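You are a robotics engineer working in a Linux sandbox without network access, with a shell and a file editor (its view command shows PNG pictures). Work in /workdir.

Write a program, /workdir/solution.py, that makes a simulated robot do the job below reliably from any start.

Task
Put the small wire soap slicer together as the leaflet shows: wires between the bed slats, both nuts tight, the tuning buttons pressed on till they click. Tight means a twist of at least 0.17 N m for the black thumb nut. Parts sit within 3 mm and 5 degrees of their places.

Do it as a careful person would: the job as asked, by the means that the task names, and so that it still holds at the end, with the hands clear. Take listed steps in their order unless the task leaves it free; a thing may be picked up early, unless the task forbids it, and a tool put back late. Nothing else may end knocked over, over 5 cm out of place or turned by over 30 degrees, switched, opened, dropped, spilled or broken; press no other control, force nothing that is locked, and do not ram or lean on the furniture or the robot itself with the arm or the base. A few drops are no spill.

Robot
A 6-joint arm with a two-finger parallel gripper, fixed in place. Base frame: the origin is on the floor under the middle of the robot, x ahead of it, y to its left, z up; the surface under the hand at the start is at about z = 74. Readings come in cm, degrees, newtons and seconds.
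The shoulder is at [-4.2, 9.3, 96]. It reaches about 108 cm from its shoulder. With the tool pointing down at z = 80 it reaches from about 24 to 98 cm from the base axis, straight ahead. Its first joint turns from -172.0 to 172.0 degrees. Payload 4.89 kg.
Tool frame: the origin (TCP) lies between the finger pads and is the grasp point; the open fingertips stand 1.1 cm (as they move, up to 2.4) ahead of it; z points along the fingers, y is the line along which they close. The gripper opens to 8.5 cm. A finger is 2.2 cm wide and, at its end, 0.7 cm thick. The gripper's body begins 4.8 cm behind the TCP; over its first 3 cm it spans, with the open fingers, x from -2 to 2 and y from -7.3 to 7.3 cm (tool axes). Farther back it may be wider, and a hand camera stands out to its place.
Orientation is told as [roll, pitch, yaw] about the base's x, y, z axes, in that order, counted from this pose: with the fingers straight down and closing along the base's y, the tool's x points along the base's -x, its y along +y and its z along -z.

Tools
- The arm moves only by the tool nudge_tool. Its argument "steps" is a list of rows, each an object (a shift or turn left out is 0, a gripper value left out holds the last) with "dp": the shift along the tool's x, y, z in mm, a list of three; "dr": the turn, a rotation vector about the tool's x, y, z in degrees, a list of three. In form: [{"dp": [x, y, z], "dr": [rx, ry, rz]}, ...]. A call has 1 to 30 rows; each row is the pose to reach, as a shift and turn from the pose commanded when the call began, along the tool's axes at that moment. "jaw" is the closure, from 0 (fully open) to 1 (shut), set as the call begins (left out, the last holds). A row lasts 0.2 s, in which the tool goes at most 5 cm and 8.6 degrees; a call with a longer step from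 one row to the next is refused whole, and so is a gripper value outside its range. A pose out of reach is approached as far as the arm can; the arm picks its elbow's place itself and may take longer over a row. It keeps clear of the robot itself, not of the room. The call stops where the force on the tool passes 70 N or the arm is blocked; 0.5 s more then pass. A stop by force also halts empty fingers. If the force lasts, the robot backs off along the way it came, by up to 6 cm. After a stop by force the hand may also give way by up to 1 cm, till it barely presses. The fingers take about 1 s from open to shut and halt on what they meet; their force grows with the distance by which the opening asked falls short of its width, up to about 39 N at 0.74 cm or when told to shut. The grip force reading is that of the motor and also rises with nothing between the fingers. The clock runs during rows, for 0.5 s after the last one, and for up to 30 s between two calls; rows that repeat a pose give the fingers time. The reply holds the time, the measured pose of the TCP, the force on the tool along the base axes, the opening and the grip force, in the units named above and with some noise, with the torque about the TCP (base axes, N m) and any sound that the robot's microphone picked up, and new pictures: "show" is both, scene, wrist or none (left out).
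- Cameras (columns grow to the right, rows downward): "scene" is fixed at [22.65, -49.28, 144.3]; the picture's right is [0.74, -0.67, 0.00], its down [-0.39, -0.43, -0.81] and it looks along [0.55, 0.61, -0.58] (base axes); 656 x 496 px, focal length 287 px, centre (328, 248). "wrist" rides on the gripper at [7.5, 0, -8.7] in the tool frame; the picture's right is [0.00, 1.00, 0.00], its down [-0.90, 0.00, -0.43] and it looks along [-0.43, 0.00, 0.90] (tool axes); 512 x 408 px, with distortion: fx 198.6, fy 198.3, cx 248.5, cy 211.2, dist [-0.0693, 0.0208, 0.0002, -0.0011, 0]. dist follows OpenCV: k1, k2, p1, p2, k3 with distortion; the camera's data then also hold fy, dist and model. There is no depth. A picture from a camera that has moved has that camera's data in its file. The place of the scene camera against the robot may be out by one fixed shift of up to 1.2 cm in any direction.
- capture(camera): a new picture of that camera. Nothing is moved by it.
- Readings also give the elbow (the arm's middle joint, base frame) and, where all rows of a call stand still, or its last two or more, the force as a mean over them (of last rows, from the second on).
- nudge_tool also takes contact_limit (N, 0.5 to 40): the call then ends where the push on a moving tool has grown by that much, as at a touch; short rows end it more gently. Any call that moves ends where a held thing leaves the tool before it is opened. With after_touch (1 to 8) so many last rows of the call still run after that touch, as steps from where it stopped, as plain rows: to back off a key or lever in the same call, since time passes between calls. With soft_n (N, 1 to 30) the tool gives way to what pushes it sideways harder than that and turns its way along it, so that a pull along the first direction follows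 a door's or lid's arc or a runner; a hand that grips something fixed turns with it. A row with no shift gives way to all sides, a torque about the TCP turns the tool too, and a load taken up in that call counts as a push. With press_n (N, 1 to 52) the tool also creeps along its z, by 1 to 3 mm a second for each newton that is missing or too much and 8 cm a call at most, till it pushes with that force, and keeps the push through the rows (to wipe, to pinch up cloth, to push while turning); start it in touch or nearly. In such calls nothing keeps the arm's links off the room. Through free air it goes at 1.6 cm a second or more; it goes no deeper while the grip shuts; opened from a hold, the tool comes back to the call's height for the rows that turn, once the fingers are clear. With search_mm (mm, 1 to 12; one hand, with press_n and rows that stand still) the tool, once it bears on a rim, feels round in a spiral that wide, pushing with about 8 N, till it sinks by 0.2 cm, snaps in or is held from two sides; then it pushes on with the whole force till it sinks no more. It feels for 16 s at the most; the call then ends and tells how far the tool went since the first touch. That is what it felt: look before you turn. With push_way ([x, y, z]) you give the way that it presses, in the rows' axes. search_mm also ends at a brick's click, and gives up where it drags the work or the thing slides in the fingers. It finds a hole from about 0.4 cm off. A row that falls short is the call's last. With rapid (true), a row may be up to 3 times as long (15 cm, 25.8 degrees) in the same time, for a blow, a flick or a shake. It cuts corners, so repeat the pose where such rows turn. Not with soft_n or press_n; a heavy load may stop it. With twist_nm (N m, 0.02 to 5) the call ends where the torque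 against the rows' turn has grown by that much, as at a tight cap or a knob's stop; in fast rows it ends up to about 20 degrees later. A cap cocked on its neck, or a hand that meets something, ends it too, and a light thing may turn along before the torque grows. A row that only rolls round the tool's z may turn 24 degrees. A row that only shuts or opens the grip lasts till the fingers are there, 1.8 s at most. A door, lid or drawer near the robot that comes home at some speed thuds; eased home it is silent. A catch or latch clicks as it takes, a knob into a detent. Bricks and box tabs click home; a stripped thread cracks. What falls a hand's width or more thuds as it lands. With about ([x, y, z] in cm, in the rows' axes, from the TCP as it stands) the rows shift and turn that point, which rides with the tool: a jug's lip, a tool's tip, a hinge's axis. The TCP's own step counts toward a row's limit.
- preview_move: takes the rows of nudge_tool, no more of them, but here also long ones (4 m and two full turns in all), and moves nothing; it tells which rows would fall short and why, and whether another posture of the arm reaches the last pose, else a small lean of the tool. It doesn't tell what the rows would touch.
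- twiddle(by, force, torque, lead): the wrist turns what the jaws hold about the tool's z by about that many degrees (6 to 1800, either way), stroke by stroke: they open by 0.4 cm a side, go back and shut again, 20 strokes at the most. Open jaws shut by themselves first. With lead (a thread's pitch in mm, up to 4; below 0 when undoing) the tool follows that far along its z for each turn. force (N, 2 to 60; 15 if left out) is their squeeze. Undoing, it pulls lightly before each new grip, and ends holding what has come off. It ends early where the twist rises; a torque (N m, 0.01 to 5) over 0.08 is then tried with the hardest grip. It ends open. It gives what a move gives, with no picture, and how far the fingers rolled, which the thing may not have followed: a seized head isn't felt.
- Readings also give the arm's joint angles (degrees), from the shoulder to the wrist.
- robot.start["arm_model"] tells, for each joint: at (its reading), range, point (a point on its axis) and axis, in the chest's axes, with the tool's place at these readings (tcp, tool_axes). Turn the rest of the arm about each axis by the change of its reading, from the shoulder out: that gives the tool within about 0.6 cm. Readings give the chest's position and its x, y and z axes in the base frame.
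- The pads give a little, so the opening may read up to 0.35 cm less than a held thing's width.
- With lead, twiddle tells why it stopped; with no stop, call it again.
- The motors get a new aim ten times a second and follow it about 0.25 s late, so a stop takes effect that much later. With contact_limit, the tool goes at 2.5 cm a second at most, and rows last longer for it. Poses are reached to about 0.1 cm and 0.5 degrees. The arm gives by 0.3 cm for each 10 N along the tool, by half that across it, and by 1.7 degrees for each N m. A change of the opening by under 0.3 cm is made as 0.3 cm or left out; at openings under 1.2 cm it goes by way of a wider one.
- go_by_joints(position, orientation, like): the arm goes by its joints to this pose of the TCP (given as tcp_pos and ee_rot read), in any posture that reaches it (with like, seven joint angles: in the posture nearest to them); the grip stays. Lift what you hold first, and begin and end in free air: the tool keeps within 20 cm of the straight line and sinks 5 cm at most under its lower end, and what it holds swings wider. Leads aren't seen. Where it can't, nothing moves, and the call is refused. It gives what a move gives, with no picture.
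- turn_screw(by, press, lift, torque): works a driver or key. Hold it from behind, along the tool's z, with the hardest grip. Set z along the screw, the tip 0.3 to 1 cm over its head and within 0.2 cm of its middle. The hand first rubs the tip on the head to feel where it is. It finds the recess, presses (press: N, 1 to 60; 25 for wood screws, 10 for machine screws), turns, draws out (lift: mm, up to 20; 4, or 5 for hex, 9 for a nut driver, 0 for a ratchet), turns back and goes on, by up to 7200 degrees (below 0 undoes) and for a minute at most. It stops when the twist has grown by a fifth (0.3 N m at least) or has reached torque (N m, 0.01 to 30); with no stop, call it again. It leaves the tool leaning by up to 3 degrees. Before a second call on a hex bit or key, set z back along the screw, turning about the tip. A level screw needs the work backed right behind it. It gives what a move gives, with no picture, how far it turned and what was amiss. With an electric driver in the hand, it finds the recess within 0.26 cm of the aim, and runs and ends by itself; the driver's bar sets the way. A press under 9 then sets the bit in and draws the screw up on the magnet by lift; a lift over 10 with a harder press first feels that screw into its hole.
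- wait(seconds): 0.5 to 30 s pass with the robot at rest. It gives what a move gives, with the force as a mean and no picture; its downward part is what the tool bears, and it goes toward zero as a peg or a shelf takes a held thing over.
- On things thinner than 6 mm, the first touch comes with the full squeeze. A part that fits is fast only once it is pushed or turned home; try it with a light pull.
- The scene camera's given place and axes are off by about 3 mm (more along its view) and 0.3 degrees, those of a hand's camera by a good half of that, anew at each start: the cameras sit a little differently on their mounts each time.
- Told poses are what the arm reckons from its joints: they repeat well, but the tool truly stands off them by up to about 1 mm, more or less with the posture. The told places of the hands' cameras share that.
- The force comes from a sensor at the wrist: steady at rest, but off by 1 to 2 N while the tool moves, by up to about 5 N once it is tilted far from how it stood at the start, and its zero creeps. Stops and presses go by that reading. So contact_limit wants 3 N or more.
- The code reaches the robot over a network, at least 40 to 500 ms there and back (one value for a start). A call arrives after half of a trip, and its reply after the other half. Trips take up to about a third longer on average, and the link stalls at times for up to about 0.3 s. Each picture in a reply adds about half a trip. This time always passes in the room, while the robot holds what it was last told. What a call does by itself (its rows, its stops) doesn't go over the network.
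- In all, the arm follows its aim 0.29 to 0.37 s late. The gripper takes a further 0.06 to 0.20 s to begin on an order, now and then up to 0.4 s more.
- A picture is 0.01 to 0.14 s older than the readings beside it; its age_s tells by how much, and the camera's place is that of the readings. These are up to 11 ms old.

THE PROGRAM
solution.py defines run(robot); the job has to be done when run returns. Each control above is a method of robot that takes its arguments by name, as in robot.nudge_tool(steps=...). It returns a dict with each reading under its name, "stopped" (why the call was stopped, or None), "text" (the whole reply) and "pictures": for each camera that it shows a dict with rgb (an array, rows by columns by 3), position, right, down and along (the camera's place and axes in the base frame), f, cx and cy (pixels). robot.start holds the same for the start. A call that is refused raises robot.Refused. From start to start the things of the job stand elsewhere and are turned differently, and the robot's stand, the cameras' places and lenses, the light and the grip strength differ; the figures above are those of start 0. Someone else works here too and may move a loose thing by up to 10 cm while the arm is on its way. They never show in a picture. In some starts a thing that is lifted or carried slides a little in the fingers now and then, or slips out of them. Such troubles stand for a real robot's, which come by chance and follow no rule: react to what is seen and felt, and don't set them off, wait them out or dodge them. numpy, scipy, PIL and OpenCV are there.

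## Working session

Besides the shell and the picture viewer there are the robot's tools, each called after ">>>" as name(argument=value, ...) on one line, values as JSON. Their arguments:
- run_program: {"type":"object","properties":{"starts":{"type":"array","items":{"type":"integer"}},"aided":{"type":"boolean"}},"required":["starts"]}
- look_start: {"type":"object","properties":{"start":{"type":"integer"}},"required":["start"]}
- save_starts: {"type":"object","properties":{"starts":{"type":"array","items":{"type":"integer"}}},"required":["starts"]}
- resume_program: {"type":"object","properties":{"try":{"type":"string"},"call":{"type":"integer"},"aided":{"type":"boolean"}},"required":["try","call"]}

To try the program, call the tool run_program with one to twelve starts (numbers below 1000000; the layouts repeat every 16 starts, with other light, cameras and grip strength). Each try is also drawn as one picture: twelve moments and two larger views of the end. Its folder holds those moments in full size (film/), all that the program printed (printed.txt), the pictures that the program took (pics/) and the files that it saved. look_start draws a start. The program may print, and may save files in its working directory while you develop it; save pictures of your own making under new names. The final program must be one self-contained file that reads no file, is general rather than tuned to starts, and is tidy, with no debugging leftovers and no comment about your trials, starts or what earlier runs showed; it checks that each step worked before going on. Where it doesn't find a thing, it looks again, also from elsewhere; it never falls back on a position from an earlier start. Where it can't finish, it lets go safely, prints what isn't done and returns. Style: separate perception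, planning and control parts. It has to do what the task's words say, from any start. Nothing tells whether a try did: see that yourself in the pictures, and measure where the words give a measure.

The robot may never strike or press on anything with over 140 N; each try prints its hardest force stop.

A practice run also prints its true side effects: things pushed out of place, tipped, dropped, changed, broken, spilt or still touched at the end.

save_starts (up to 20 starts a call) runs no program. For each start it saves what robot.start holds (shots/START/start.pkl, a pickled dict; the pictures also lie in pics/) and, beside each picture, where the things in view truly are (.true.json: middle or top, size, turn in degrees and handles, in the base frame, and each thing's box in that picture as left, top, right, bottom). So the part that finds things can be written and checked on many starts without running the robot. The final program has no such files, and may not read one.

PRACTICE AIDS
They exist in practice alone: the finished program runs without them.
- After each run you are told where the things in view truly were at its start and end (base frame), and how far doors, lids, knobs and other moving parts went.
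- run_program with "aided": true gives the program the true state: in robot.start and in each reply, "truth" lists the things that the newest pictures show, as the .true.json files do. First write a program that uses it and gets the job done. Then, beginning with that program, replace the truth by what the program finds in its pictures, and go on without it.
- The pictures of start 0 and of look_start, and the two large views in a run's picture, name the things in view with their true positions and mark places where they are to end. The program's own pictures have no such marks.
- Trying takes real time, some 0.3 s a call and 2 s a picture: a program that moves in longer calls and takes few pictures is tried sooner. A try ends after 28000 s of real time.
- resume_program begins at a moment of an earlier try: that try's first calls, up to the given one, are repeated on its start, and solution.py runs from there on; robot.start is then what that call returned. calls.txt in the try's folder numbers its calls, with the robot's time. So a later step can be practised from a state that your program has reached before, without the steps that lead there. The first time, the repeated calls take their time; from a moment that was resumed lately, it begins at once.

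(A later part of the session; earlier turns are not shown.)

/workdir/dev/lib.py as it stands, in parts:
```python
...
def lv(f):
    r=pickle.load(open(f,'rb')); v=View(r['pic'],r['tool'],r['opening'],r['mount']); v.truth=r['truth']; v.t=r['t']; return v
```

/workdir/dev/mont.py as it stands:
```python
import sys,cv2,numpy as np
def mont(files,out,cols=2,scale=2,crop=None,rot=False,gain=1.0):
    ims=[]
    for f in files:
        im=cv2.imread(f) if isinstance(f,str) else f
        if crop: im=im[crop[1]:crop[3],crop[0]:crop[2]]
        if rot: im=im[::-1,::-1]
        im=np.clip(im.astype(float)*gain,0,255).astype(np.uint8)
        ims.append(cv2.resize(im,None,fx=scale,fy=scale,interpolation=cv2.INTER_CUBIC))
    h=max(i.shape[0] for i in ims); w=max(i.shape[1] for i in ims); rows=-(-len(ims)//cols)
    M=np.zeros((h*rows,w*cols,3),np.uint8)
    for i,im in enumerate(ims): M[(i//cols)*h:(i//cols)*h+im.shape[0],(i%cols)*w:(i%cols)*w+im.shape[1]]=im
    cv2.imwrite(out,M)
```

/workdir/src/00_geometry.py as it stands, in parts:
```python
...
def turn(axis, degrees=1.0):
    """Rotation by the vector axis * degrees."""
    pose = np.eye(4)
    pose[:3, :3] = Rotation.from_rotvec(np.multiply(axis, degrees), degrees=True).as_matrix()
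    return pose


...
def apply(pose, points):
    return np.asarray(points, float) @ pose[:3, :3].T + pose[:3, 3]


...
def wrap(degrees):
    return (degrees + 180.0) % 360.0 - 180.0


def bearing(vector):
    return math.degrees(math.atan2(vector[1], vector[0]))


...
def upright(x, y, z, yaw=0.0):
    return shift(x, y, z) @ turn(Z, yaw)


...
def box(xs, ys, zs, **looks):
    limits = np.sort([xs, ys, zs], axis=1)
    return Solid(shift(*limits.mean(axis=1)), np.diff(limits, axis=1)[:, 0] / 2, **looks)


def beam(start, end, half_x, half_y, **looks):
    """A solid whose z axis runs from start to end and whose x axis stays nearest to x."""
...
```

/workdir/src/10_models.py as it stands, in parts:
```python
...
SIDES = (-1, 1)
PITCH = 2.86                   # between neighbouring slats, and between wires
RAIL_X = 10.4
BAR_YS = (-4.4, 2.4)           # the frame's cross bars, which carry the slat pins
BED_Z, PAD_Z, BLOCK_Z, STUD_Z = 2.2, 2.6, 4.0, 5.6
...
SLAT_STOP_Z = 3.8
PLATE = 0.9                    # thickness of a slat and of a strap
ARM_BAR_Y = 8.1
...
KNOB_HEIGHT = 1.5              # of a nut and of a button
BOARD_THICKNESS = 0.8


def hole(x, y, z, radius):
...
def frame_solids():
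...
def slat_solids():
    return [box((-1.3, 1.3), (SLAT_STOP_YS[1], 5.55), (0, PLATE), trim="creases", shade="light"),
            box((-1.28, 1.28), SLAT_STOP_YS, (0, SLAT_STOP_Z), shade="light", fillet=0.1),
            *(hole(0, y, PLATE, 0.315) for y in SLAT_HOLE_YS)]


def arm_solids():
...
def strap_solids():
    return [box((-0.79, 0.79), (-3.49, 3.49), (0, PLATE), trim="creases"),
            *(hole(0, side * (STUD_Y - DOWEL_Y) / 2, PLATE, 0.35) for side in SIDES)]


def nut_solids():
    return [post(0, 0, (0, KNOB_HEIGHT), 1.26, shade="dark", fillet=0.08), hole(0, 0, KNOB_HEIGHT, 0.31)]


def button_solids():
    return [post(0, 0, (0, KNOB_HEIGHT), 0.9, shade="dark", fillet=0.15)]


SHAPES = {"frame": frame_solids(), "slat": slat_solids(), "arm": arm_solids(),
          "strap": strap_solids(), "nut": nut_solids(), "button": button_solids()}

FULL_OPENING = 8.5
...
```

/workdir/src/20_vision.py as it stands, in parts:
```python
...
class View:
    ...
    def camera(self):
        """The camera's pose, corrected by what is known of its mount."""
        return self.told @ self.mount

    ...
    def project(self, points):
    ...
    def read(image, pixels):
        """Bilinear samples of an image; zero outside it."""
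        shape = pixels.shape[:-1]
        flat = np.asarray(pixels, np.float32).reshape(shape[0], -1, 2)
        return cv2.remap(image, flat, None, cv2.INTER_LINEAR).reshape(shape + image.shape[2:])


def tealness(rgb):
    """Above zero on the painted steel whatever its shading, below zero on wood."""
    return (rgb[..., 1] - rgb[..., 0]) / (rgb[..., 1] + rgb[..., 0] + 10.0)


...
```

>>> run_program(starts=[24,25,26,27,28,29,30,31], aided=true)

```text
start 24: the program ran to its end; ended at 20 s after 10 calls; force stops 0; side effects: none; picture: runs/020_start24/film.png
truly, at the start (base frame, cm): slicer frame middle [52.2, 59.6, 76.8], turned -53.0 degrees; four wire arm middle [37.3, 86.4, 81.0], turned -45.0 degrees; bed slat middle [75.2, 51.7, 76.7], turned -45.0 degrees; bed slat middle [78.5, 48.4, 76.7], turned -45.0 degrees; bed slat middle [81.8, 45.1, 76.7], turned -45.0 degrees; bed slat middle [85.2, 41.8, 76.7], turned -45.0 degrees; bed slat middle [88.5, 38.4, 76.7], turned -45.0 degrees; bearing strap middle [92.5, 23.6, 74.4], turned 22.0 degrees; bearing strap middle [87.7, 30.7, 74.4], turned -32.0 degrees; tuning button middle [23.8, 82.3, 75.5], turned -93.0 degrees; tuning button middle [25.2, 78.3, 75.5], turned -45.0 degrees; tuning button middle [29.1, 74.4, 75.5], turned -45.0 degrees; tuning button middle [33.0, 70.5, 75.5], turned -45.0 degrees; black thumb nut middle [65.5, 40.7, 75.5], turned -45.0 degrees; black thumb nut middle [77.5, 28.7, 75.5], turned -45.0 degrees
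truly, at the end (base frame, cm): slicer frame middle [52.2, 59.6, 76.8], turned -53.0 degrees; four wire arm middle [37.3, 86.4, 81.0], turned -45.0 degrees; bed slat middle [75.2, 51.7, 76.7], turned -45.0 degrees; bed slat middle [78.5, 48.4, 76.7], turned -45.0 degrees; bed slat middle [81.8, 45.1, 76.7], turned -45.0 degrees; bed slat middle [85.2, 41.8, 76.7], turned -45.0 degrees; bed slat middle [88.5, 38.4, 76.7], turned -45.0 degrees; bearing strap middle [92.5, 23.6, 74.4], turned 22.0 degrees; bearing strap middle [87.7, 30.7, 74.4], turned -32.0 degrees; tuning button middle [23.8, 82.3, 75.5], turned -93.0 degrees; tuning button middle [25.2, 78.3, 75.5], turned -45.0 degrees; tuning button middle [29.1, 74.4, 75.5], turned -45.0 degrees; tuning button middle [33.0, 70.5, 75.5], turned -45.0 degrees; black thumb nut middle [65.5, 40.7, 75.5], turned -45.0 degrees; black thumb nut middle [77.5, 28.7, 75.5], turned -45.0 degrees; slicer parts board middle [77.1, 40.4, 74.4], turned -45.0 degrees
t 19.5

start 25: the program ran to its end; ended at 19 s after 10 calls; force stops 0; side effects: none; picture: runs/020_start25/film.png
truly, at the start (base frame, cm): slicer frame middle [39.8, 51.1, 76.8], turned -162.0 degrees; four wire arm middle [18.6, 79.5, 81.0], turned -39.0 degrees; bed slat middle [61.1, 44.7, 76.7], turned -45.0 degrees; bed slat middle [64.4, 41.3, 76.7], turned -45.0 degrees; bed slat middle [67.7, 38.0, 76.7], turned -45.0 degrees; bed slat middle [71.0, 34.7, 76.7], turned -45.0 degrees; bed slat middle [74.4, 31.4, 76.7], turned -45.0 degrees; bearing strap middle [80.8, 24.2, 74.4], turned 83.0 degrees; bearing strap middle [53.7, 21.6, 75.1], turned 117.0 degrees; tuning button middle [3.5, 71.3, 75.5], turned 11.0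 degrees; tuning button middle [7.5, 70.2, 75.5], turned -39.0 degrees; tuning button middle [11.8, 66.7, 75.5], turned -39.0 degrees; tuning button middle [16.1, 63.2, 75.5], turned -39.0 degrees; black thumb nut middle [51.3, 33.7, 75.5], turned -45.0 degrees; black thumb nut middle [63.4, 21.6, 75.5], turned -45.0 degrees; slicer arm board middle [16.3, 76.6, 74.4], turned -39.0 degrees
truly, at the end (base frame, cm): slicer frame middle [39.8, 51.1, 76.8], turned -162.0 degrees; four wire arm middle [18.6, 79.5, 81.0], turned -39.0 degrees; bed slat middle [61.1, 44.7, 76.7], turned -45.0 degrees; bed slat middle [64.4, 41.3, 76.7], turned -45.0 degrees; bed slat middle [67.7, 38.0, 76.7], turned -45.0 degrees; bed slat middle [71.0, 34.7, 76.7], turned -45.0 degrees; bed slat middle [74.4, 31.4, 76.7], turned -45.0 degrees; bearing strap middle [80.8, 24.2, 74.4], turned 83.0 degrees; bearing strap middle [53.7, 21.6, 75.1], turned 117.0 degrees; tuning button middle [3.5, 71.3, 75.5], turned 11.0 degrees; tuning button middle [7.5, 70.2, 75.5], turned -39.0 degrees; tuning button middle [11.8, 66.7, 75.5], turned -39.0 degrees; tuning button middle [16.1, 63.2, 75.5], turned -39.0 degrees; black thumb nut middle [51.3, 33.7, 75.5], turned -45.0 degrees; black thumb nut middle [63.4, 21.6, 75.5], turned -45.0 degrees; slicer parts board middle [63.0, 33.3, 74.4], turned -45.0 degrees
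t 19.2

start 26: the program ran to its end; ended at 19 s after 10 calls; force stops 0; side effects: none; picture: runs/020_start26/film.png
truly, at the start (base frame, cm): slicer frame middle [47.8, 60.2, 76.8], turned 173.0 degrees; four wire arm middle [29.1, 85.9, 81.0], turned -46.0 degrees; bed slat middle [68.1, 51.7, 76.7], turned -45.0 degrees; bed slat middle [71.5, 48.4, 76.7], turned -45.0 degrees; bed slat middle [74.8, 45.1, 76.7], turned -45.0 degrees; bed slat middle [78.1, 41.8, 76.7], turned -45.0 degrees; bed slat middle [81.4, 38.4, 76.7], turned -45.0 degrees; bearing strap middle [55.5, 32.0, 74.9], turned 174.0 degrees; bearing strap middle [66.5, 34.7, 75.2], turned -42.0 degrees; tuning button middle [14.0, 82.9, 75.5], turned 98.0 degrees; tuning button middle [25.3, 71.7, 75.5], turned 95.0 degrees; black thumb nut middle [58.4, 40.7, 75.5], turned -45.0 degrees; black thumb nut middle [70.4, 28.7, 75.5], turned -45.0 degrees
truly, at the end (base frame, cm): slicer frame middle [47.8, 60.2, 76.8], turned 173.0 degrees; four wire arm middle [29.1, 85.9, 81.0], turned -46.0 degrees; bed slat middle [68.1, 51.7, 76.7], turned -45.0 degrees; bed slat middle [71.5, 48.4, 76.7], turned -45.0 degrees; bed slat middle [74.8, 45.1, 76.7], turned -45.0 degrees; bed slat middle [78.1, 41.8, 76.7], turned -45.0 degrees; bed slat middle [81.4, 38.4, 76.7], turned -45.0 degrees; bearing strap middle [55.5, 32.0, 74.9], turned 174.0 degrees; bearing strap middle [66.5, 34.7, 75.2], turned -42.0 degrees; black thumb nut middle [58.4, 40.7, 75.5], turned -45.0 degrees; black thumb nut middle [70.4, 28.7, 75.5], turned -45.0 degrees; slicer parts board middle [70.1, 40.4, 74.4], turned -45.0 degrees
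t 18.5

start 27: the program ran to its end; ended at 19 s after 10 calls; force stops 0; side effects: none; picture: runs/020_start27/film.png
truly, at the start (base frame, cm): slicer frame middle [55.8, 44.1, 76.8], turned -46.0 degrees; four wire arm middle [37.7, 67.7, 81.0], turned -37.0 degrees; bed slat middle [75.2, 37.6, 76.7], turned -45.0 degrees; bed slat middle [78.5, 34.3, 76.7], turned -45.0 degrees; bed slat middle [81.8, 31.0, 76.7], turned -45.0 degrees; bed slat middle [85.2, 27.6, 76.7], turned -45.0 degrees; bed slat middle [88.5, 24.3, 76.7], turned -45.0 degrees; bearing strap middle [89.4, 13.3, 74.4], turned 44.0 degrees; bearing strap middle [60.0, 20.9, 75.0], turned 104.0 degrees; tuning button middle [22.6, 61.2, 75.5], turned -37.0 degrees; tuning button middle [25.7, 59.4, 75.5], turned -161.0 degrees; tuning button middle [31.4, 54.6, 75.5], turned -37.0 degrees; tuning button middle [35.8, 51.3, 75.5], turned -37.0 degrees; black thumb nut middle [64.6, 25.8, 75.5], turned 148.0 degrees; black thumb nut middle [77.5, 14.6, 75.5], turned -45.0 degrees
truly, at the end (base frame, cm): slicer frame middle [55.8, 44.1, 76.8], turned -46.0 degrees; four wire arm middle [37.7, 67.7, 81.0], turned -37.0 degrees; bed slat middle [75.2, 37.6, 76.7], turned -45.0 degrees; bed slat middle [78.5, 34.3, 76.7], turned -45.0 degrees; bed slat middle [81.8, 31.0, 76.7], turned -45.0 degrees; bed slat middle [85.2, 27.6, 76.7], turned -45.0 degrees; bed slat middle [88.5, 24.3, 76.7], turned -45.0 degrees; bearing strap middle [89.4, 13.3, 74.4], turned 44.0 degrees; bearing strap middle [60.0, 20.9, 75.0], turned 104.0 degrees; tuning button middle [22.6, 61.2, 75.5], turned -37.0 degrees; tuning button middle [25.7, 59.4, 75.5], turned -161.0 degrees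; tuning button middle [31.4, 54.6, 75.5], turned -37.0 degrees; tuning button middle [35.8, 51.3, 75.5], turned -37.0 degrees; black thumb nut middle [64.6, 25.8, 75.5], turned 148.0 degrees; black thumb nut middle [77.5, 14.6, 75.5], turned -45.0 degrees; slicer parts board middle [77.1, 26.3, 74.4], turned -45.0 degrees
t 19.1

start 28: the program ran to its end; ended at 21 s after 10 calls; force stops 0; side effects: none; picture: runs/020_start28/film.png
truly, at the start (base frame, cm): slicer frame middle [62.2, 57.2, 76.8], turned -137.0 degrees; four wire arm middle [40.6, 83.3, 81.0], turned -30.0 degrees; bed slat middle [82.8, 43.4, 76.7], turned -46.0 degrees; bed slat middle [86.1, 40.0, 76.7], turned -46.0 degrees; bed slat middle [89.3, 36.6, 76.7], turned -46.0 degrees; bed slat middle [92.6, 33.2, 76.7], turned -46.0 degrees; bed slat middle [95.8, 29.8, 76.7], turned -46.0 degrees; bearing strap middle [60.5, 35.9, 74.4], turned 79.0 degrees; bearing strap middle [67.0, 29.3, 75.2], turned -23.0 degrees; tuning button middle [28.3, 72.4, 75.5], turned -45.0 degrees; tuning button middle [32.1, 67.7, 75.5], turned 162.0 degrees; tuning button middle [36.1, 64.7, 75.5], turned -45.0 degrees; tuning button middle [40.0, 60.8, 75.5], turned -45.0 degrees; black thumb nut middle [72.8, 32.6, 75.5], turned -46.0 degrees
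truly, at the end (base frame, cm): slicer frame middle [62.2, 57.2, 76.8], turned -137.0 degrees; four wire arm middle [40.6, 83.3, 81.0], turned -30.0 degrees; bed slat middle [82.8, 43.4, 76.7], turned -46.0 degrees; bed slat middle [86.1, 40.0, 76.7], turned -46.0 degrees; bed slat middle [89.3, 36.6, 76.7], turned -46.0 degrees; bed slat middle [92.6, 33.2, 76.7], turned -46.0 degrees; bed slat middle [95.8, 29.8, 76.7], turned -46.0 degrees; bearing strap middle [60.5, 35.9, 74.4], turned 79.0 degrees; bearing strap middle [67.0, 29.3, 75.2], turned -23.0 degrees; black thumb nut middle [72.8, 32.6, 75.5], turned -46.0 degrees; black thumb nut middle [84.6, 20.3, 75.5], turned -46.0 degrees; slicer parts board middle [84.5, 32.0, 74.4], turned -46.0 degrees
t 20.6

start 29: the program ran to its end; ended at 18 s after 10 calls; force stops 0; side effects: none; picture: runs/020_start29/film.png
truly, at the start (base frame, cm): slicer frame middle [41.3, 57.6, 76.8], turned -38.0 degrees; four wire arm middle [17.5, 81.7, 81.0], turned -41.0 degrees; bed slat middle [60.7, 42.7, 76.7], turned -49.0 degrees; bed slat middle [63.8, 39.1, 76.7], turned -49.0 degrees; bed slat middle [66.9, 35.6, 76.7], turned -49.0 degrees; bed slat middle [70.0, 32.0, 76.7], turned -49.0 degrees; bed slat middle [73.1, 28.5, 76.7], turned -49.0 degrees; bearing strap middle [37.4, 36.9, 74.4], turned -169.0 degrees; bearing strap middle [55.8, 17.5, 75.2], turned -135.0 degrees; tuning button middle [6.9, 73.5, 75.5], turned -40.0 degrees; tuning button middle [11.1, 71.1, 75.5], turned -41.0 degrees; tuning button middle [15.2, 67.5, 75.5], turned -41.0 degrees; tuning button middle [20.5, 63.2, 75.5], turned -155.0 degrees; black thumb nut middle [50.3, 32.4, 75.5], turned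 -49.0 degrees; black thumb nut middle [62.6, 18.4, 75.5], turned 169.0 degrees; slicer parts board middle [61.9, 31.2, 74.4], turned -49.0 degrees
truly, at the end (base frame, cm): slicer frame middle [41.3, 57.6, 76.8], turned -38.0 degrees; four wire arm middle [17.5, 81.7, 81.0], turned -41.0 degrees; bed slat middle [60.7, 42.7, 76.7], turned -49.0 degrees; bed slat middle [63.8, 39.1, 76.7], turned -49.0 degrees; bed slat middle [66.9, 35.6, 76.7], turned -49.0 degrees; bed slat middle [70.0, 32.0, 76.7], turned -49.0 degrees; bed slat middle [73.1, 28.5, 76.7], turned -49.0 degrees; bearing strap middle [37.4, 36.9, 74.4], turned -169.0 degrees; bearing strap middle [55.8, 17.5, 75.2], turned -135.0 degrees; tuning button middle [6.9, 73.5, 75.5], turned -40.0 degrees; tuning button middle [11.1, 71.1, 75.5], turned -41.0 degrees; tuning button middle [15.2, 67.5, 75.5], turned -41.0 degrees; tuning button middle [20.5, 63.2, 75.5], turned -155.0 degrees; black thumb nut middle [50.3, 32.4, 75.5], turned -49.0 degrees; black thumb nut middle [62.6, 18.4, 75.5], turned 169.0 degrees; slicer parts board middle [61.9, 31.2, 74.4], turned -49.0 degrees
t 18.2

start 30: the program ran to its end; ended at 16 s after 10 calls; force stops 0; side effects: none; picture: runs/020_start30/film.png
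truly, at the start (base frame, cm): slicer frame middle [56.2, 69.1, 76.8], turned 41.0 degrees; four wire arm middle [36.8, 91.8, 81.0], turned -30.0 degrees; bed slat middle [75.2, 58.8, 76.7], turned -45.0 degrees; bed slat middle [78.5, 55.5, 76.7], turned -45.0 degrees; bed slat middle [81.8, 52.1, 76.7], turned -45.0 degrees; bed slat middle [85.2, 48.8, 76.7], turned -45.0 degrees; bed slat middle [88.5, 45.5, 76.7], turned -45.0 degrees; bearing strap middle [53.8, 47.4, 74.4], turned -90.0 degrees; bearing strap middle [83.8, 30.2, 74.4], turned -8.0 degrees; tuning button middle [22.5, 83.6, 75.5], turned -30.0 degrees; tuning button middle [27.2, 80.8, 75.5], turned -30.0 degrees; tuning button middle [31.3, 80.5, 75.5], turned 7.0 degrees; tuning button middle [38.8, 75.5, 75.5], turned -135.0 degrees; black thumb nut middle [63.5, 47.8, 75.5], turned -179.0 degrees; black thumb nut middle [77.5, 35.8, 75.5], turned -45.0 degrees
truly, at the end (base frame, cm): slicer frame middle [56.2, 69.1, 76.8], turned 41.0 degrees; four wire arm middle [36.8, 91.8, 81.0], turned -30.0 degrees; bed slat middle [75.2, 58.8, 76.7], turned -45.0 degrees; bed slat middle [78.5, 55.5, 76.7], turned -45.0 degrees; bed slat middle [81.8, 52.1, 76.7], turned -45.0 degrees; bed slat middle [85.2, 48.8, 76.7], turned -45.0 degrees; bed slat middle [88.5, 45.5, 76.7], turned -45.0 degrees; bearing strap middle [53.8, 47.4, 74.4], turned -90.0 degrees; bearing strap middle [83.8, 30.2, 74.4], turned -8.0 degrees; tuning button middle [22.5, 83.6, 75.5], turned -30.0 degrees; tuning button middle [27.2, 80.8, 75.5], turned -30.0 degrees; tuning button middle [31.3, 80.5, 75.5], turned 7.0 degrees; tuning button middle [38.8, 75.5, 75.5], turned -135.0 degrees; black thumb nut middle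 [63.5, 47.8, 75.5], turned -179.0 degrees; black thumb nut middle [77.5, 35.8, 75.5], turned -45.0 degrees
t 16.4

start 31: the program ran to its end; ended at 17 s after 10 calls; force stops 0; side effects: none; picture: runs/020_start31/film.png
truly, at the start (base frame, cm): slicer frame middle [46.0, 61.9, 76.8], turned -41.0 degrees; four wire arm middle [28.5, 85.9, 81.0], turned -54.0 degrees; bed slat middle [68.1, 51.8, 76.7], turned -45.0 degrees; bed slat middle [71.4, 48.4, 76.7], turned -45.0 degrees; bed slat middle [74.8, 45.1, 76.7], turned -45.0 degrees; bed slat middle [78.1, 41.8, 76.7], turned -45.0 degrees; bed slat middle [80.4, 37.1, 76.7], turned -53.0 degrees; bearing strap middle [83.0, 22.3, 74.4], turned 12.0 degrees; bearing strap middle [69.7, 20.0, 74.9], turned -162.0 degrees; tuning button middle [12.1, 84.1, 75.5], turned -54.0 degrees; tuning button middle [15.3, 79.7, 75.5], turned -54.0 degrees; tuning button middle [18.6, 75.2, 75.5], turned -54.0 degrees; tuning button middle [21.8, 70.8, 75.5], turned -54.0 degrees; black thumb nut middle [58.4, 40.8, 75.5], turned -45.0 degrees; black thumb nut middle [70.8, 30.2, 75.5], turned -66.0 degrees; slicer arm board middle [25.4, 83.6, 74.4], turned -54.0 degrees
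truly, at the end (base frame, cm): slicer frame middle [46.0, 61.9, 76.8], turned -41.0 degrees; four wire arm middle [28.5, 85.9, 81.0], turned -54.0 degrees; bed slat middle [68.1, 51.8, 76.7], turned -45.0 degrees; bed slat middle [71.4, 48.4, 76.7], turned -45.0 degrees; bed slat middle [74.8, 45.1, 76.7], turned -45.0 degrees; bed slat middle [78.1, 41.8, 76.7], turned -45.0 degrees; bed slat middle [80.4, 37.1, 76.7], turned -53.0 degrees; bearing strap middle [83.0, 22.3, 74.4], turned 12.0 degrees; bearing strap middle [69.7, 20.0, 74.9], turned -162.0 degrees; black thumb nut middle [58.4, 40.8, 75.5], turned -45.0 degrees; black thumb nut middle [70.8, 30.2, 75.5], turned -66.0 degrees; slicer parts board middle [70.1, 40.4, 74.4], turned -45.0 degrees
t 16.5
```

```bash
cd /workdir; cat > /tmp/a.py <<'EOF'
exec(open('/workdir/dev/lib.py').read())
ims=[]
for n in (16,17,19,20):
    for k in (1,2,3,4,5):
        v=lv('runs/019_start%d/v%03d.pkl'%(n,k)); im=np.clip(v.rgb[...,::-1],0,255).astype(np.uint8); im[v.clear<.5]=(im[v.clear<.5]*.6+[0,0,70]).astype(np.uint8); ims.append(im[::-1,::-1])
mont(ims,'pics/a.png',5,0.75)
EOF
python /tmp/a.py
```

```text
(no output)
```

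View /workdir/pics/a.png

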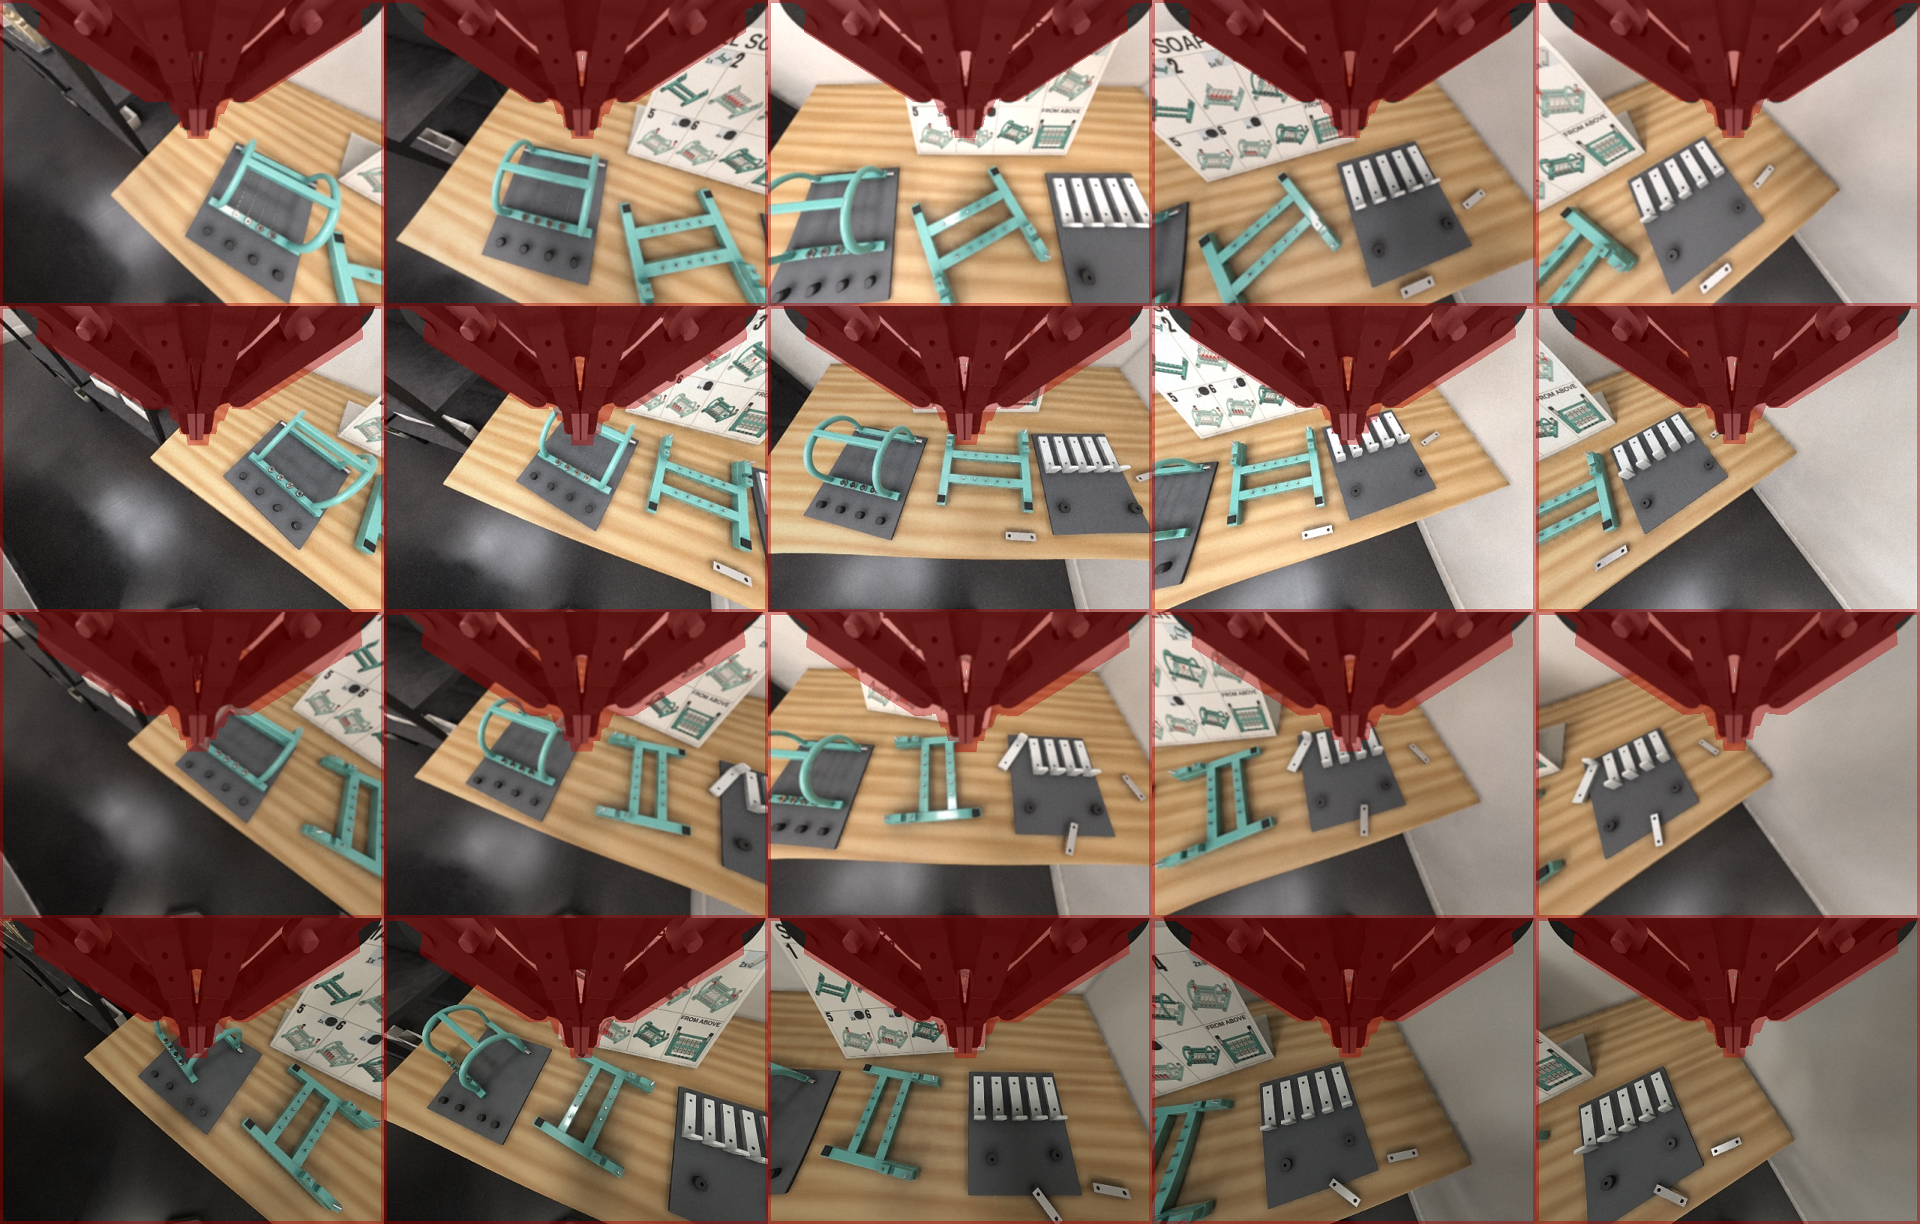

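```bash
cd /workdir; python - <<'EOF'
import re
s=open('src/10_models.py').read()
s=s.replace('''SHAPES = {"frame": frame_solids(), "slat": slat_solids(), "arm": arm_solids(),
          "strap": strap_solids(), "nut": nut_solids(), "button": button_solids()}
''','''def leaflet_solids():
    return [beam((0, side * LEAFLET_FOOT, 0), (0, 0, LEAFLET_HEIGHT), 21.0, 0.1, shade="light",
                 trim="outline" if side < 0 else "none") for side in SIDES]


SHAPES = {"frame": frame_solids(), "slat": slat_solids(), "arm": arm_solids(), "strap": strap_solids(),
          "nut": nut_solids(), "button": button_solids(), "leaflet": leaflet_solids(),
          "board": [box((-12, 12), (-14, 14), (0, BOARD_THICKNESS), shade="dark")]}
''')
s=s.replace('''BOARD_THICKNESS = 0.8
''','''BOARD_THICKNESS = 0.8
LEAFLET_FOOT, LEAFLET_HEIGHT = 9.6, 26.5
''')
open('src/10_models.py','w').write(s)
EOF
cat > src/25_detect.py <<'EOF'
# ======================================================================================
# Perception: spotting parts anywhere on the table
# ======================================================================================

def paint_cue(rgb):
    return np.clip(tealness(rgb) / 0.12, 0.0, 1.0)


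def pale_cue(rgb):
    return np.log(np.minimum(rgb[..., 0], rgb[..., 2]) + 15.0) / 0.3


def dark_cue(rgb):
    return -np.log(rgb.max(axis=-1) + 10.0) / 0.22


@dataclass
class Pattern:
    """Probes of a part's look: the cue is higher at each one's first point than at its other two."""
    cue: callable
    probes: list
    yaws: range
    cell: float


def across(xs, ys, z, way):
    """Probes over a narrow member, which is left on both sides by going this way."""
    return [[(x, y, z), np.add((x, y, z), way), np.subtract((x, y, z), way)] for x in xs for y in ys]


def versus(inside, outside):
    return [[inside, outside, outside]]


def around(inner, outer, z):
    ways = [turn(Z, angle)[:3, 0] for angle in range(0, 360, 30)]
    return [versus(inner * way + z * Z, outer * way + z * Z)[0] for way in ways]


def build_patterns():
    frame = across((-RAIL_X, RAIL_X), (-7.5, -1, 0, 7, 10), BED_Z, 2 * X) + across((-7, -2, 2, 7), BAR_YS, BED_Z, 2 * Y)
    arm = across((-7, -6, 6, 7), (-ARM_BAR_Y, ARM_BAR_Y), 1.6, 1.8 * Y) + across((-6, -2, 2, 6), (0,), 12.2, 1.8 * Y)
    slat = across((0.5, -0.5), (-2, 0, 2, 4.8), PLATE, 2.3 * X) + across((0,), (-5.2,), SLAT_STOP_Z - 0.3, 2.0 * X)
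    strap = across((0,), (-1.7, -0.6, 0.6, 1.7), PLATE, 1.25 * X)
    board, leaflet = [], []
    for side in SIDES:
        frame += versus((side * RAIL_X, -8, BED_Z), (side * RAIL_X, -9.8, PAD_Z))
        frame += versus((side * RAIL_X, 10, BLOCK_Z), (side * RAIL_X, 12.5, BED_Z))
        arm += versus((side * 10.1, -ARM_BAR_Y, 1.5), (side * 10.3, ARM_BAR_Y, 1.2))
        arm += versus((side * PITCH / 2, ARM_BAR_Y, 1.6), (side * PITCH / 2, -ARM_BAR_Y, 2.4))
        arm += across((side * 8.4,), (-4, 4), 11.0, 1.6 * Y + 1.6 * side * X)
        slat += versus((side * 0.6, 4.8, PLATE), (side * 0.6, 6.4, PLATE))
        strap += versus((0, side * 1.7, PLATE), (0, side * 4.1, PLATE))
        strap += versus((0, side * 1.7, PLATE), (0, side * 2.6, PLATE))
        for along in (-10, -5, 0, 5, 10):
            board += versus((side * 11.2, along * 1.2, 0.4), (side * 13.0, along * 1.2, 0.4))
            board += versus((along, side * 13.2, 0.4), (along, side * 15.0, 0.4))
        for z in (2, 6, 10):
            y = LEAFLET_FOOT * (z / LEAFLET_HEIGHT - 1)
            leaflet += versus((side * 20, y, z), (side * 22.5, y, z))
        for x in (2, 8, 14, 19):
            leaflet += versus((side * x, 0.7 - LEAFLET_FOOT, 2), (side * x, -1.2 - LEAFLET_FOOT, 0))
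    return {"frame": Pattern(paint_cue, frame, range(0, 360, 5), 0.5),
            "arm": Pattern(paint_cue, arm, range(0, 360, 5), 0.5),
            "slat": Pattern(pale_cue, slat, range(0, 360, 6), 0.3),
            "strap": Pattern(pale_cue, strap, range(0, 180, 8), 0.25),
            "nut": Pattern(dark_cue, around(0.95, 1.85, KNOB_HEIGHT), range(1), 0.2),
            "button": Pattern(dark_cue, around(0.5, 1.4, KNOB_HEIGHT), range(1), 0.2),
            "board": Pattern(lambda rgb: dark_cue(rgb) / 2, board, range(0, 180, 3), 0.5),
            "leaflet": Pattern(pale_cue, leaflet, range(0, 360, 3), 0.6)}


PATTERNS = build_patterns()


def level_map(views, cues, xs, ys, height):
    """The pictures' cue projected onto a level plane; NaN where no picture shows it."""
    points = np.stack([*np.meshgrid(xs, ys, indexing="ij"), np.full((len(xs), len(ys)), height)], axis=-1)
    total, weights = 0.0, 0.0
    for view, cue in zip(views, cues):
        pixels, rays = view.project(points), points - view.eye
        weight = view.read(view.clear, pixels) * (rays @ view.camera[:3, 2] > 1) / (rays ** 2).sum(axis=-1) ** 2
        total, weights = total + weight * view.read(cue, pixels), weights + weight
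    return (total / np.where(weights > 0, weights, np.nan)).astype(np.float32)


def spot(views, kind, level, centre, radius, limit):
    """Rough poses, best first and each with its score, of what looks like such a part lying on this level."""
    pattern = PATTERNS[kind]
    probes, cell = np.array(pattern.probes, float), pattern.cell
    margin = math.ceil(np.linalg.norm(probes[..., :2], axis=-1).max() / cell) + 1
    size = 2 * math.ceil(radius / cell) + 1
    xs, ys = (middle + cell * (np.arange(size + 2 * margin) - size // 2 - margin) for middle in centre[:2])
    cues = [pattern.cue(view.smooth).astype(np.float32) for view in views]
    maps = {z: level_map(views, cues, xs, ys, level + z) for z in np.unique(probes[..., 2])}
    best, best_yaw = np.zeros((size, size), np.float32), np.zeros((size, size))
    for yaw in pattern.yaws:
        corners = np.rint(apply(turn(Z, yaw), probes)[..., :2] / cell).astype(int) + margin
        score = np.zeros_like(best)
        for probe, corner in zip(probes, corners):
            inside, first, second = (maps[z][i:i + size, j:j + size] for z, (i, j) in zip(probe[:, 2], corner))
            score += np.minimum(np.fmax(inside - np.fmax(first, second), 0.0), 1.0)
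        score = cv2.GaussianBlur(score / len(probes), (0, 0), 0.8)
        best_yaw[score > best] = yaw
        best = np.maximum(best, score)
    peaks = np.argwhere((best == ndimage.maximum_filter(best, 2 * round(1.0 / cell) + 1)) & (best > 0.3))
    peaks = sorted(peaks, key=lambda peak: -best[tuple(peak)])[:limit]
    return [(upright(xs[i + margin], ys[j + margin], level, best_yaw[i, j]), float(best[i, j])) for i, j in peaks]


EOF
cat >> dev/lib.py <<'EOF'
NAMES={'slicer frame':'frame','four wire arm':'arm','bed slat':'slat','bearing strap':'strap','black thumb nut':'nut','tuning button':'button','slicer arm board':'board','slicer parts board':'board','soap slicer leaflet':'leaflet'}
def tr(views):
    T={}
    for v in views:
        for t in v.truth or []:
            if t['name'] in NAMES: T[(NAMES[t['name']],tuple(np.round(t['centre'][:2])))]=upright(*t['centre'][:2],t['foot_top_z'][0],t['yaw'])
    R={}
    for (k,_),p in T.items(): R.setdefault(k,[]).append(p)
    return R
def survey(n): return [lv(f) for f in sorted(glob.glob('/workdir/runs/0[12][09]_start%d/v*.pkl'%n))]
EOF
cat > /tmp/a.py <<'EOF'
exec(open('/workdir/dev/lib.py').read())
N={'frame':1,'arm':1,'slat':5,'strap':2,'nut':2,'button':4,'board':2,'leaflet':1}
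LV={'frame':0,'arm':.8,'slat':.8,'strap':.4,'nut':.8,'button':.8,'board':0,'leaflet':0}
for n in range(16,32):
    V=survey(n); T=tr(V); out='%d'%n; t0=time.time()
    for k in N:
        S=spot(V,k,74+LV[k],(52,50),58,N[k]+1)
        out+=' |%s'%k[:3]
        for p,s in S:
            d=[(np.linalg.norm((p-t)[:2,3]),abs(wrap(bearing(p[:3,0])-bearing(t[:3,0])))) for t in T.get(k,[])]
            d=min(d) if d else (99,0)
            flag='x' if d[0]>1.5 else 'f' if k in('frame','arm','slat') and d[1]>10 else ''
            out+=' %d%s'%(s*100,flag)
    print(out,'%.0fs'%(time.time()-t0),flush=True)
EOF
python /tmp/a.py
```

```text
16 |fra 67 56f |arm 55 38x |sla 97 97 97 97 97 84x |str 93 91 89x |nut 99x 96x 95x |but 99x 99x 99x 98 97 |boa 85 84 52x |lea 96 69x 2s
17 |fra 69 36x |arm 50 30x |sla 98 98 98 98 98 96x |str 94x 94 92x |nut 93x 91 91x |but 99x 99x 99x 96x 96x |boa 80 77 56x |lea 97x 68x 2s
18 |fra 68 37x |arm 45 33x |sla 97 97 97 97 97 94x |str 93 93 91x |nut 99x 94x 92x |but 99x 99x 96x 93x 93x |boa 77 75 52x |lea 95 66x 2s
19 |fra 65 31x |arm 39 |sla 98 98 98 98 98 87x |str 94 93x 85 |nut 96x 95x 95x |but 99x 99x 98x 98 98 |boa 75 75 49x |lea 96 67x 2s
20 |fra 75 36x |arm 57 37x |sla 98 98 98 98 97 86x |str 95 92 82 |nut 96x 94x 94x |but 99x 99x 98 97x 96 |boa 86 76 53x |lea 94 72x 2s
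21 |fra 72 36x |arm 52 |sla 98 97 97 97 97 91x |str 95x 87 84x |nut 99x 96x 95x |but 99x 99x 99x 99x 99x |boa 84 75 53x |lea 96 73x 2s
22 |fra 78 39x |arm 57 33x |sla 97 97 97 97 97 90x |str 95 95x 90 |nut 98x 94x 93x |but 99x 99x 99x 97x 96x |boa 87 83 53x |lea 95 68x 2s
23 |fra 73 36x |arm 35 33x |sla 98 97 97 97 97 89x |str 96 94 92x |nut 98x 95x 93x |but 99x 99x 99x 98 98x |boa 76 67 47x |lea 96x 65x 2s
24 |fra 72 37x |arm 50 38x |sla 97 97 97 97 97 92x |str 94x 93 91 |nut 96x 94x 94x |but 99x 99x 98 96x 96x |boa 77 70 52x |lea 97x 68x 2s
25 |fra 61 35x |arm 55 35x |sla 98 98 97 97 97 84x |str 93 85x 83x |nut 99x 97x 96x |but 99x 99x 99x 99 99 |boa 87 77 54x |lea 95 70x 2s
26 |fra 69 35x |arm 48 33x |sla 98 97 97 97 97 83x |str 93 93x 92 |nut 95x 94x 94x |but 99x 99x 99x 99x 98x |boa 82 75 53x |lea 95 65x 2s
27 |fra 71 40x |arm 63 39x |sla 97 97 97 97 97 86x |str 94x 94x 93 |nut 98x 97x 97x |but 99x 99x 97x 96x 96x |boa 83 76 52x |lea 97 68x 2s
28 |fra 67 34x |arm 35 |sla 98 98 97 97 97 96x |str 95 94 91x |nut 98x 97x 96x |but 99x 99x 94 94x 93x |boa 77 76 49x |lea 97x 72x 2s
29 |fra 74 37x |arm 60 34x |sla 99 98 98 98 97 87x |str 93 82x 80x |nut 99x 98x 97x |but 99 99x 99x 99x 98 |boa 91 72 58x |lea 94 71x 2s
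30 |fra 64 30x |arm 36 |sla 97 97 97 97 97 81x |str 93 91 90x |nut 98x 97x 97x |but 99x 99x 99x 99x 99x |boa 85 80 56x |lea 88x 75x 2s
31 |fra 72 36x |arm 38 32x |sla 98 98 97 97 97 84x |str 92x 91 90x |nut 97x 96x 96x |but 99x 99x 99 99x 98x |boa 79 74 49x |lea 98 67x 2s
```

```bash
cd /workdir; cat > /tmp/a.py <<'EOF'
exec(open('/workdir/dev/lib.py').read())
LV={'frame':0,'arm':.8,'slat':.8,'strap':.4,'nut':.8,'button':.8,'board':0,'leaflet':0}
ims=[]
for n in (21,23,26,30):
    V=survey(n); T=tr(V)
    xs=np.arange(-6,110,.2); ys=np.arange(-8,118,.2)
    im=np.dstack([level_map(V,[v.rgb[...,c].copy() for v in V],xs,ys,76.0) for c in (2,1,0)]); im=np.clip(np.nan_to_num(im)*1.3,0,255).astype(np.uint8)
    for k,c,m in (('nut',(0,0,255),8),('button',(0,255,0),12),('strap',(255,0,0),5)):
        for p,s in spot(V,k,74+LV[k],(52,50),58,m):
            cv2.circle(im,(int((p[1,3]+8)/.2),int((p[0,3]+6)/.2)),{'nut':12,'button':8,'strap':18}[k],c,1)
    ims.append(im[::-1,::-1])
mont(ims,'pics/a.png',2,1.3)
EOF
python /tmp/a.py
```

```text
(no output)
```

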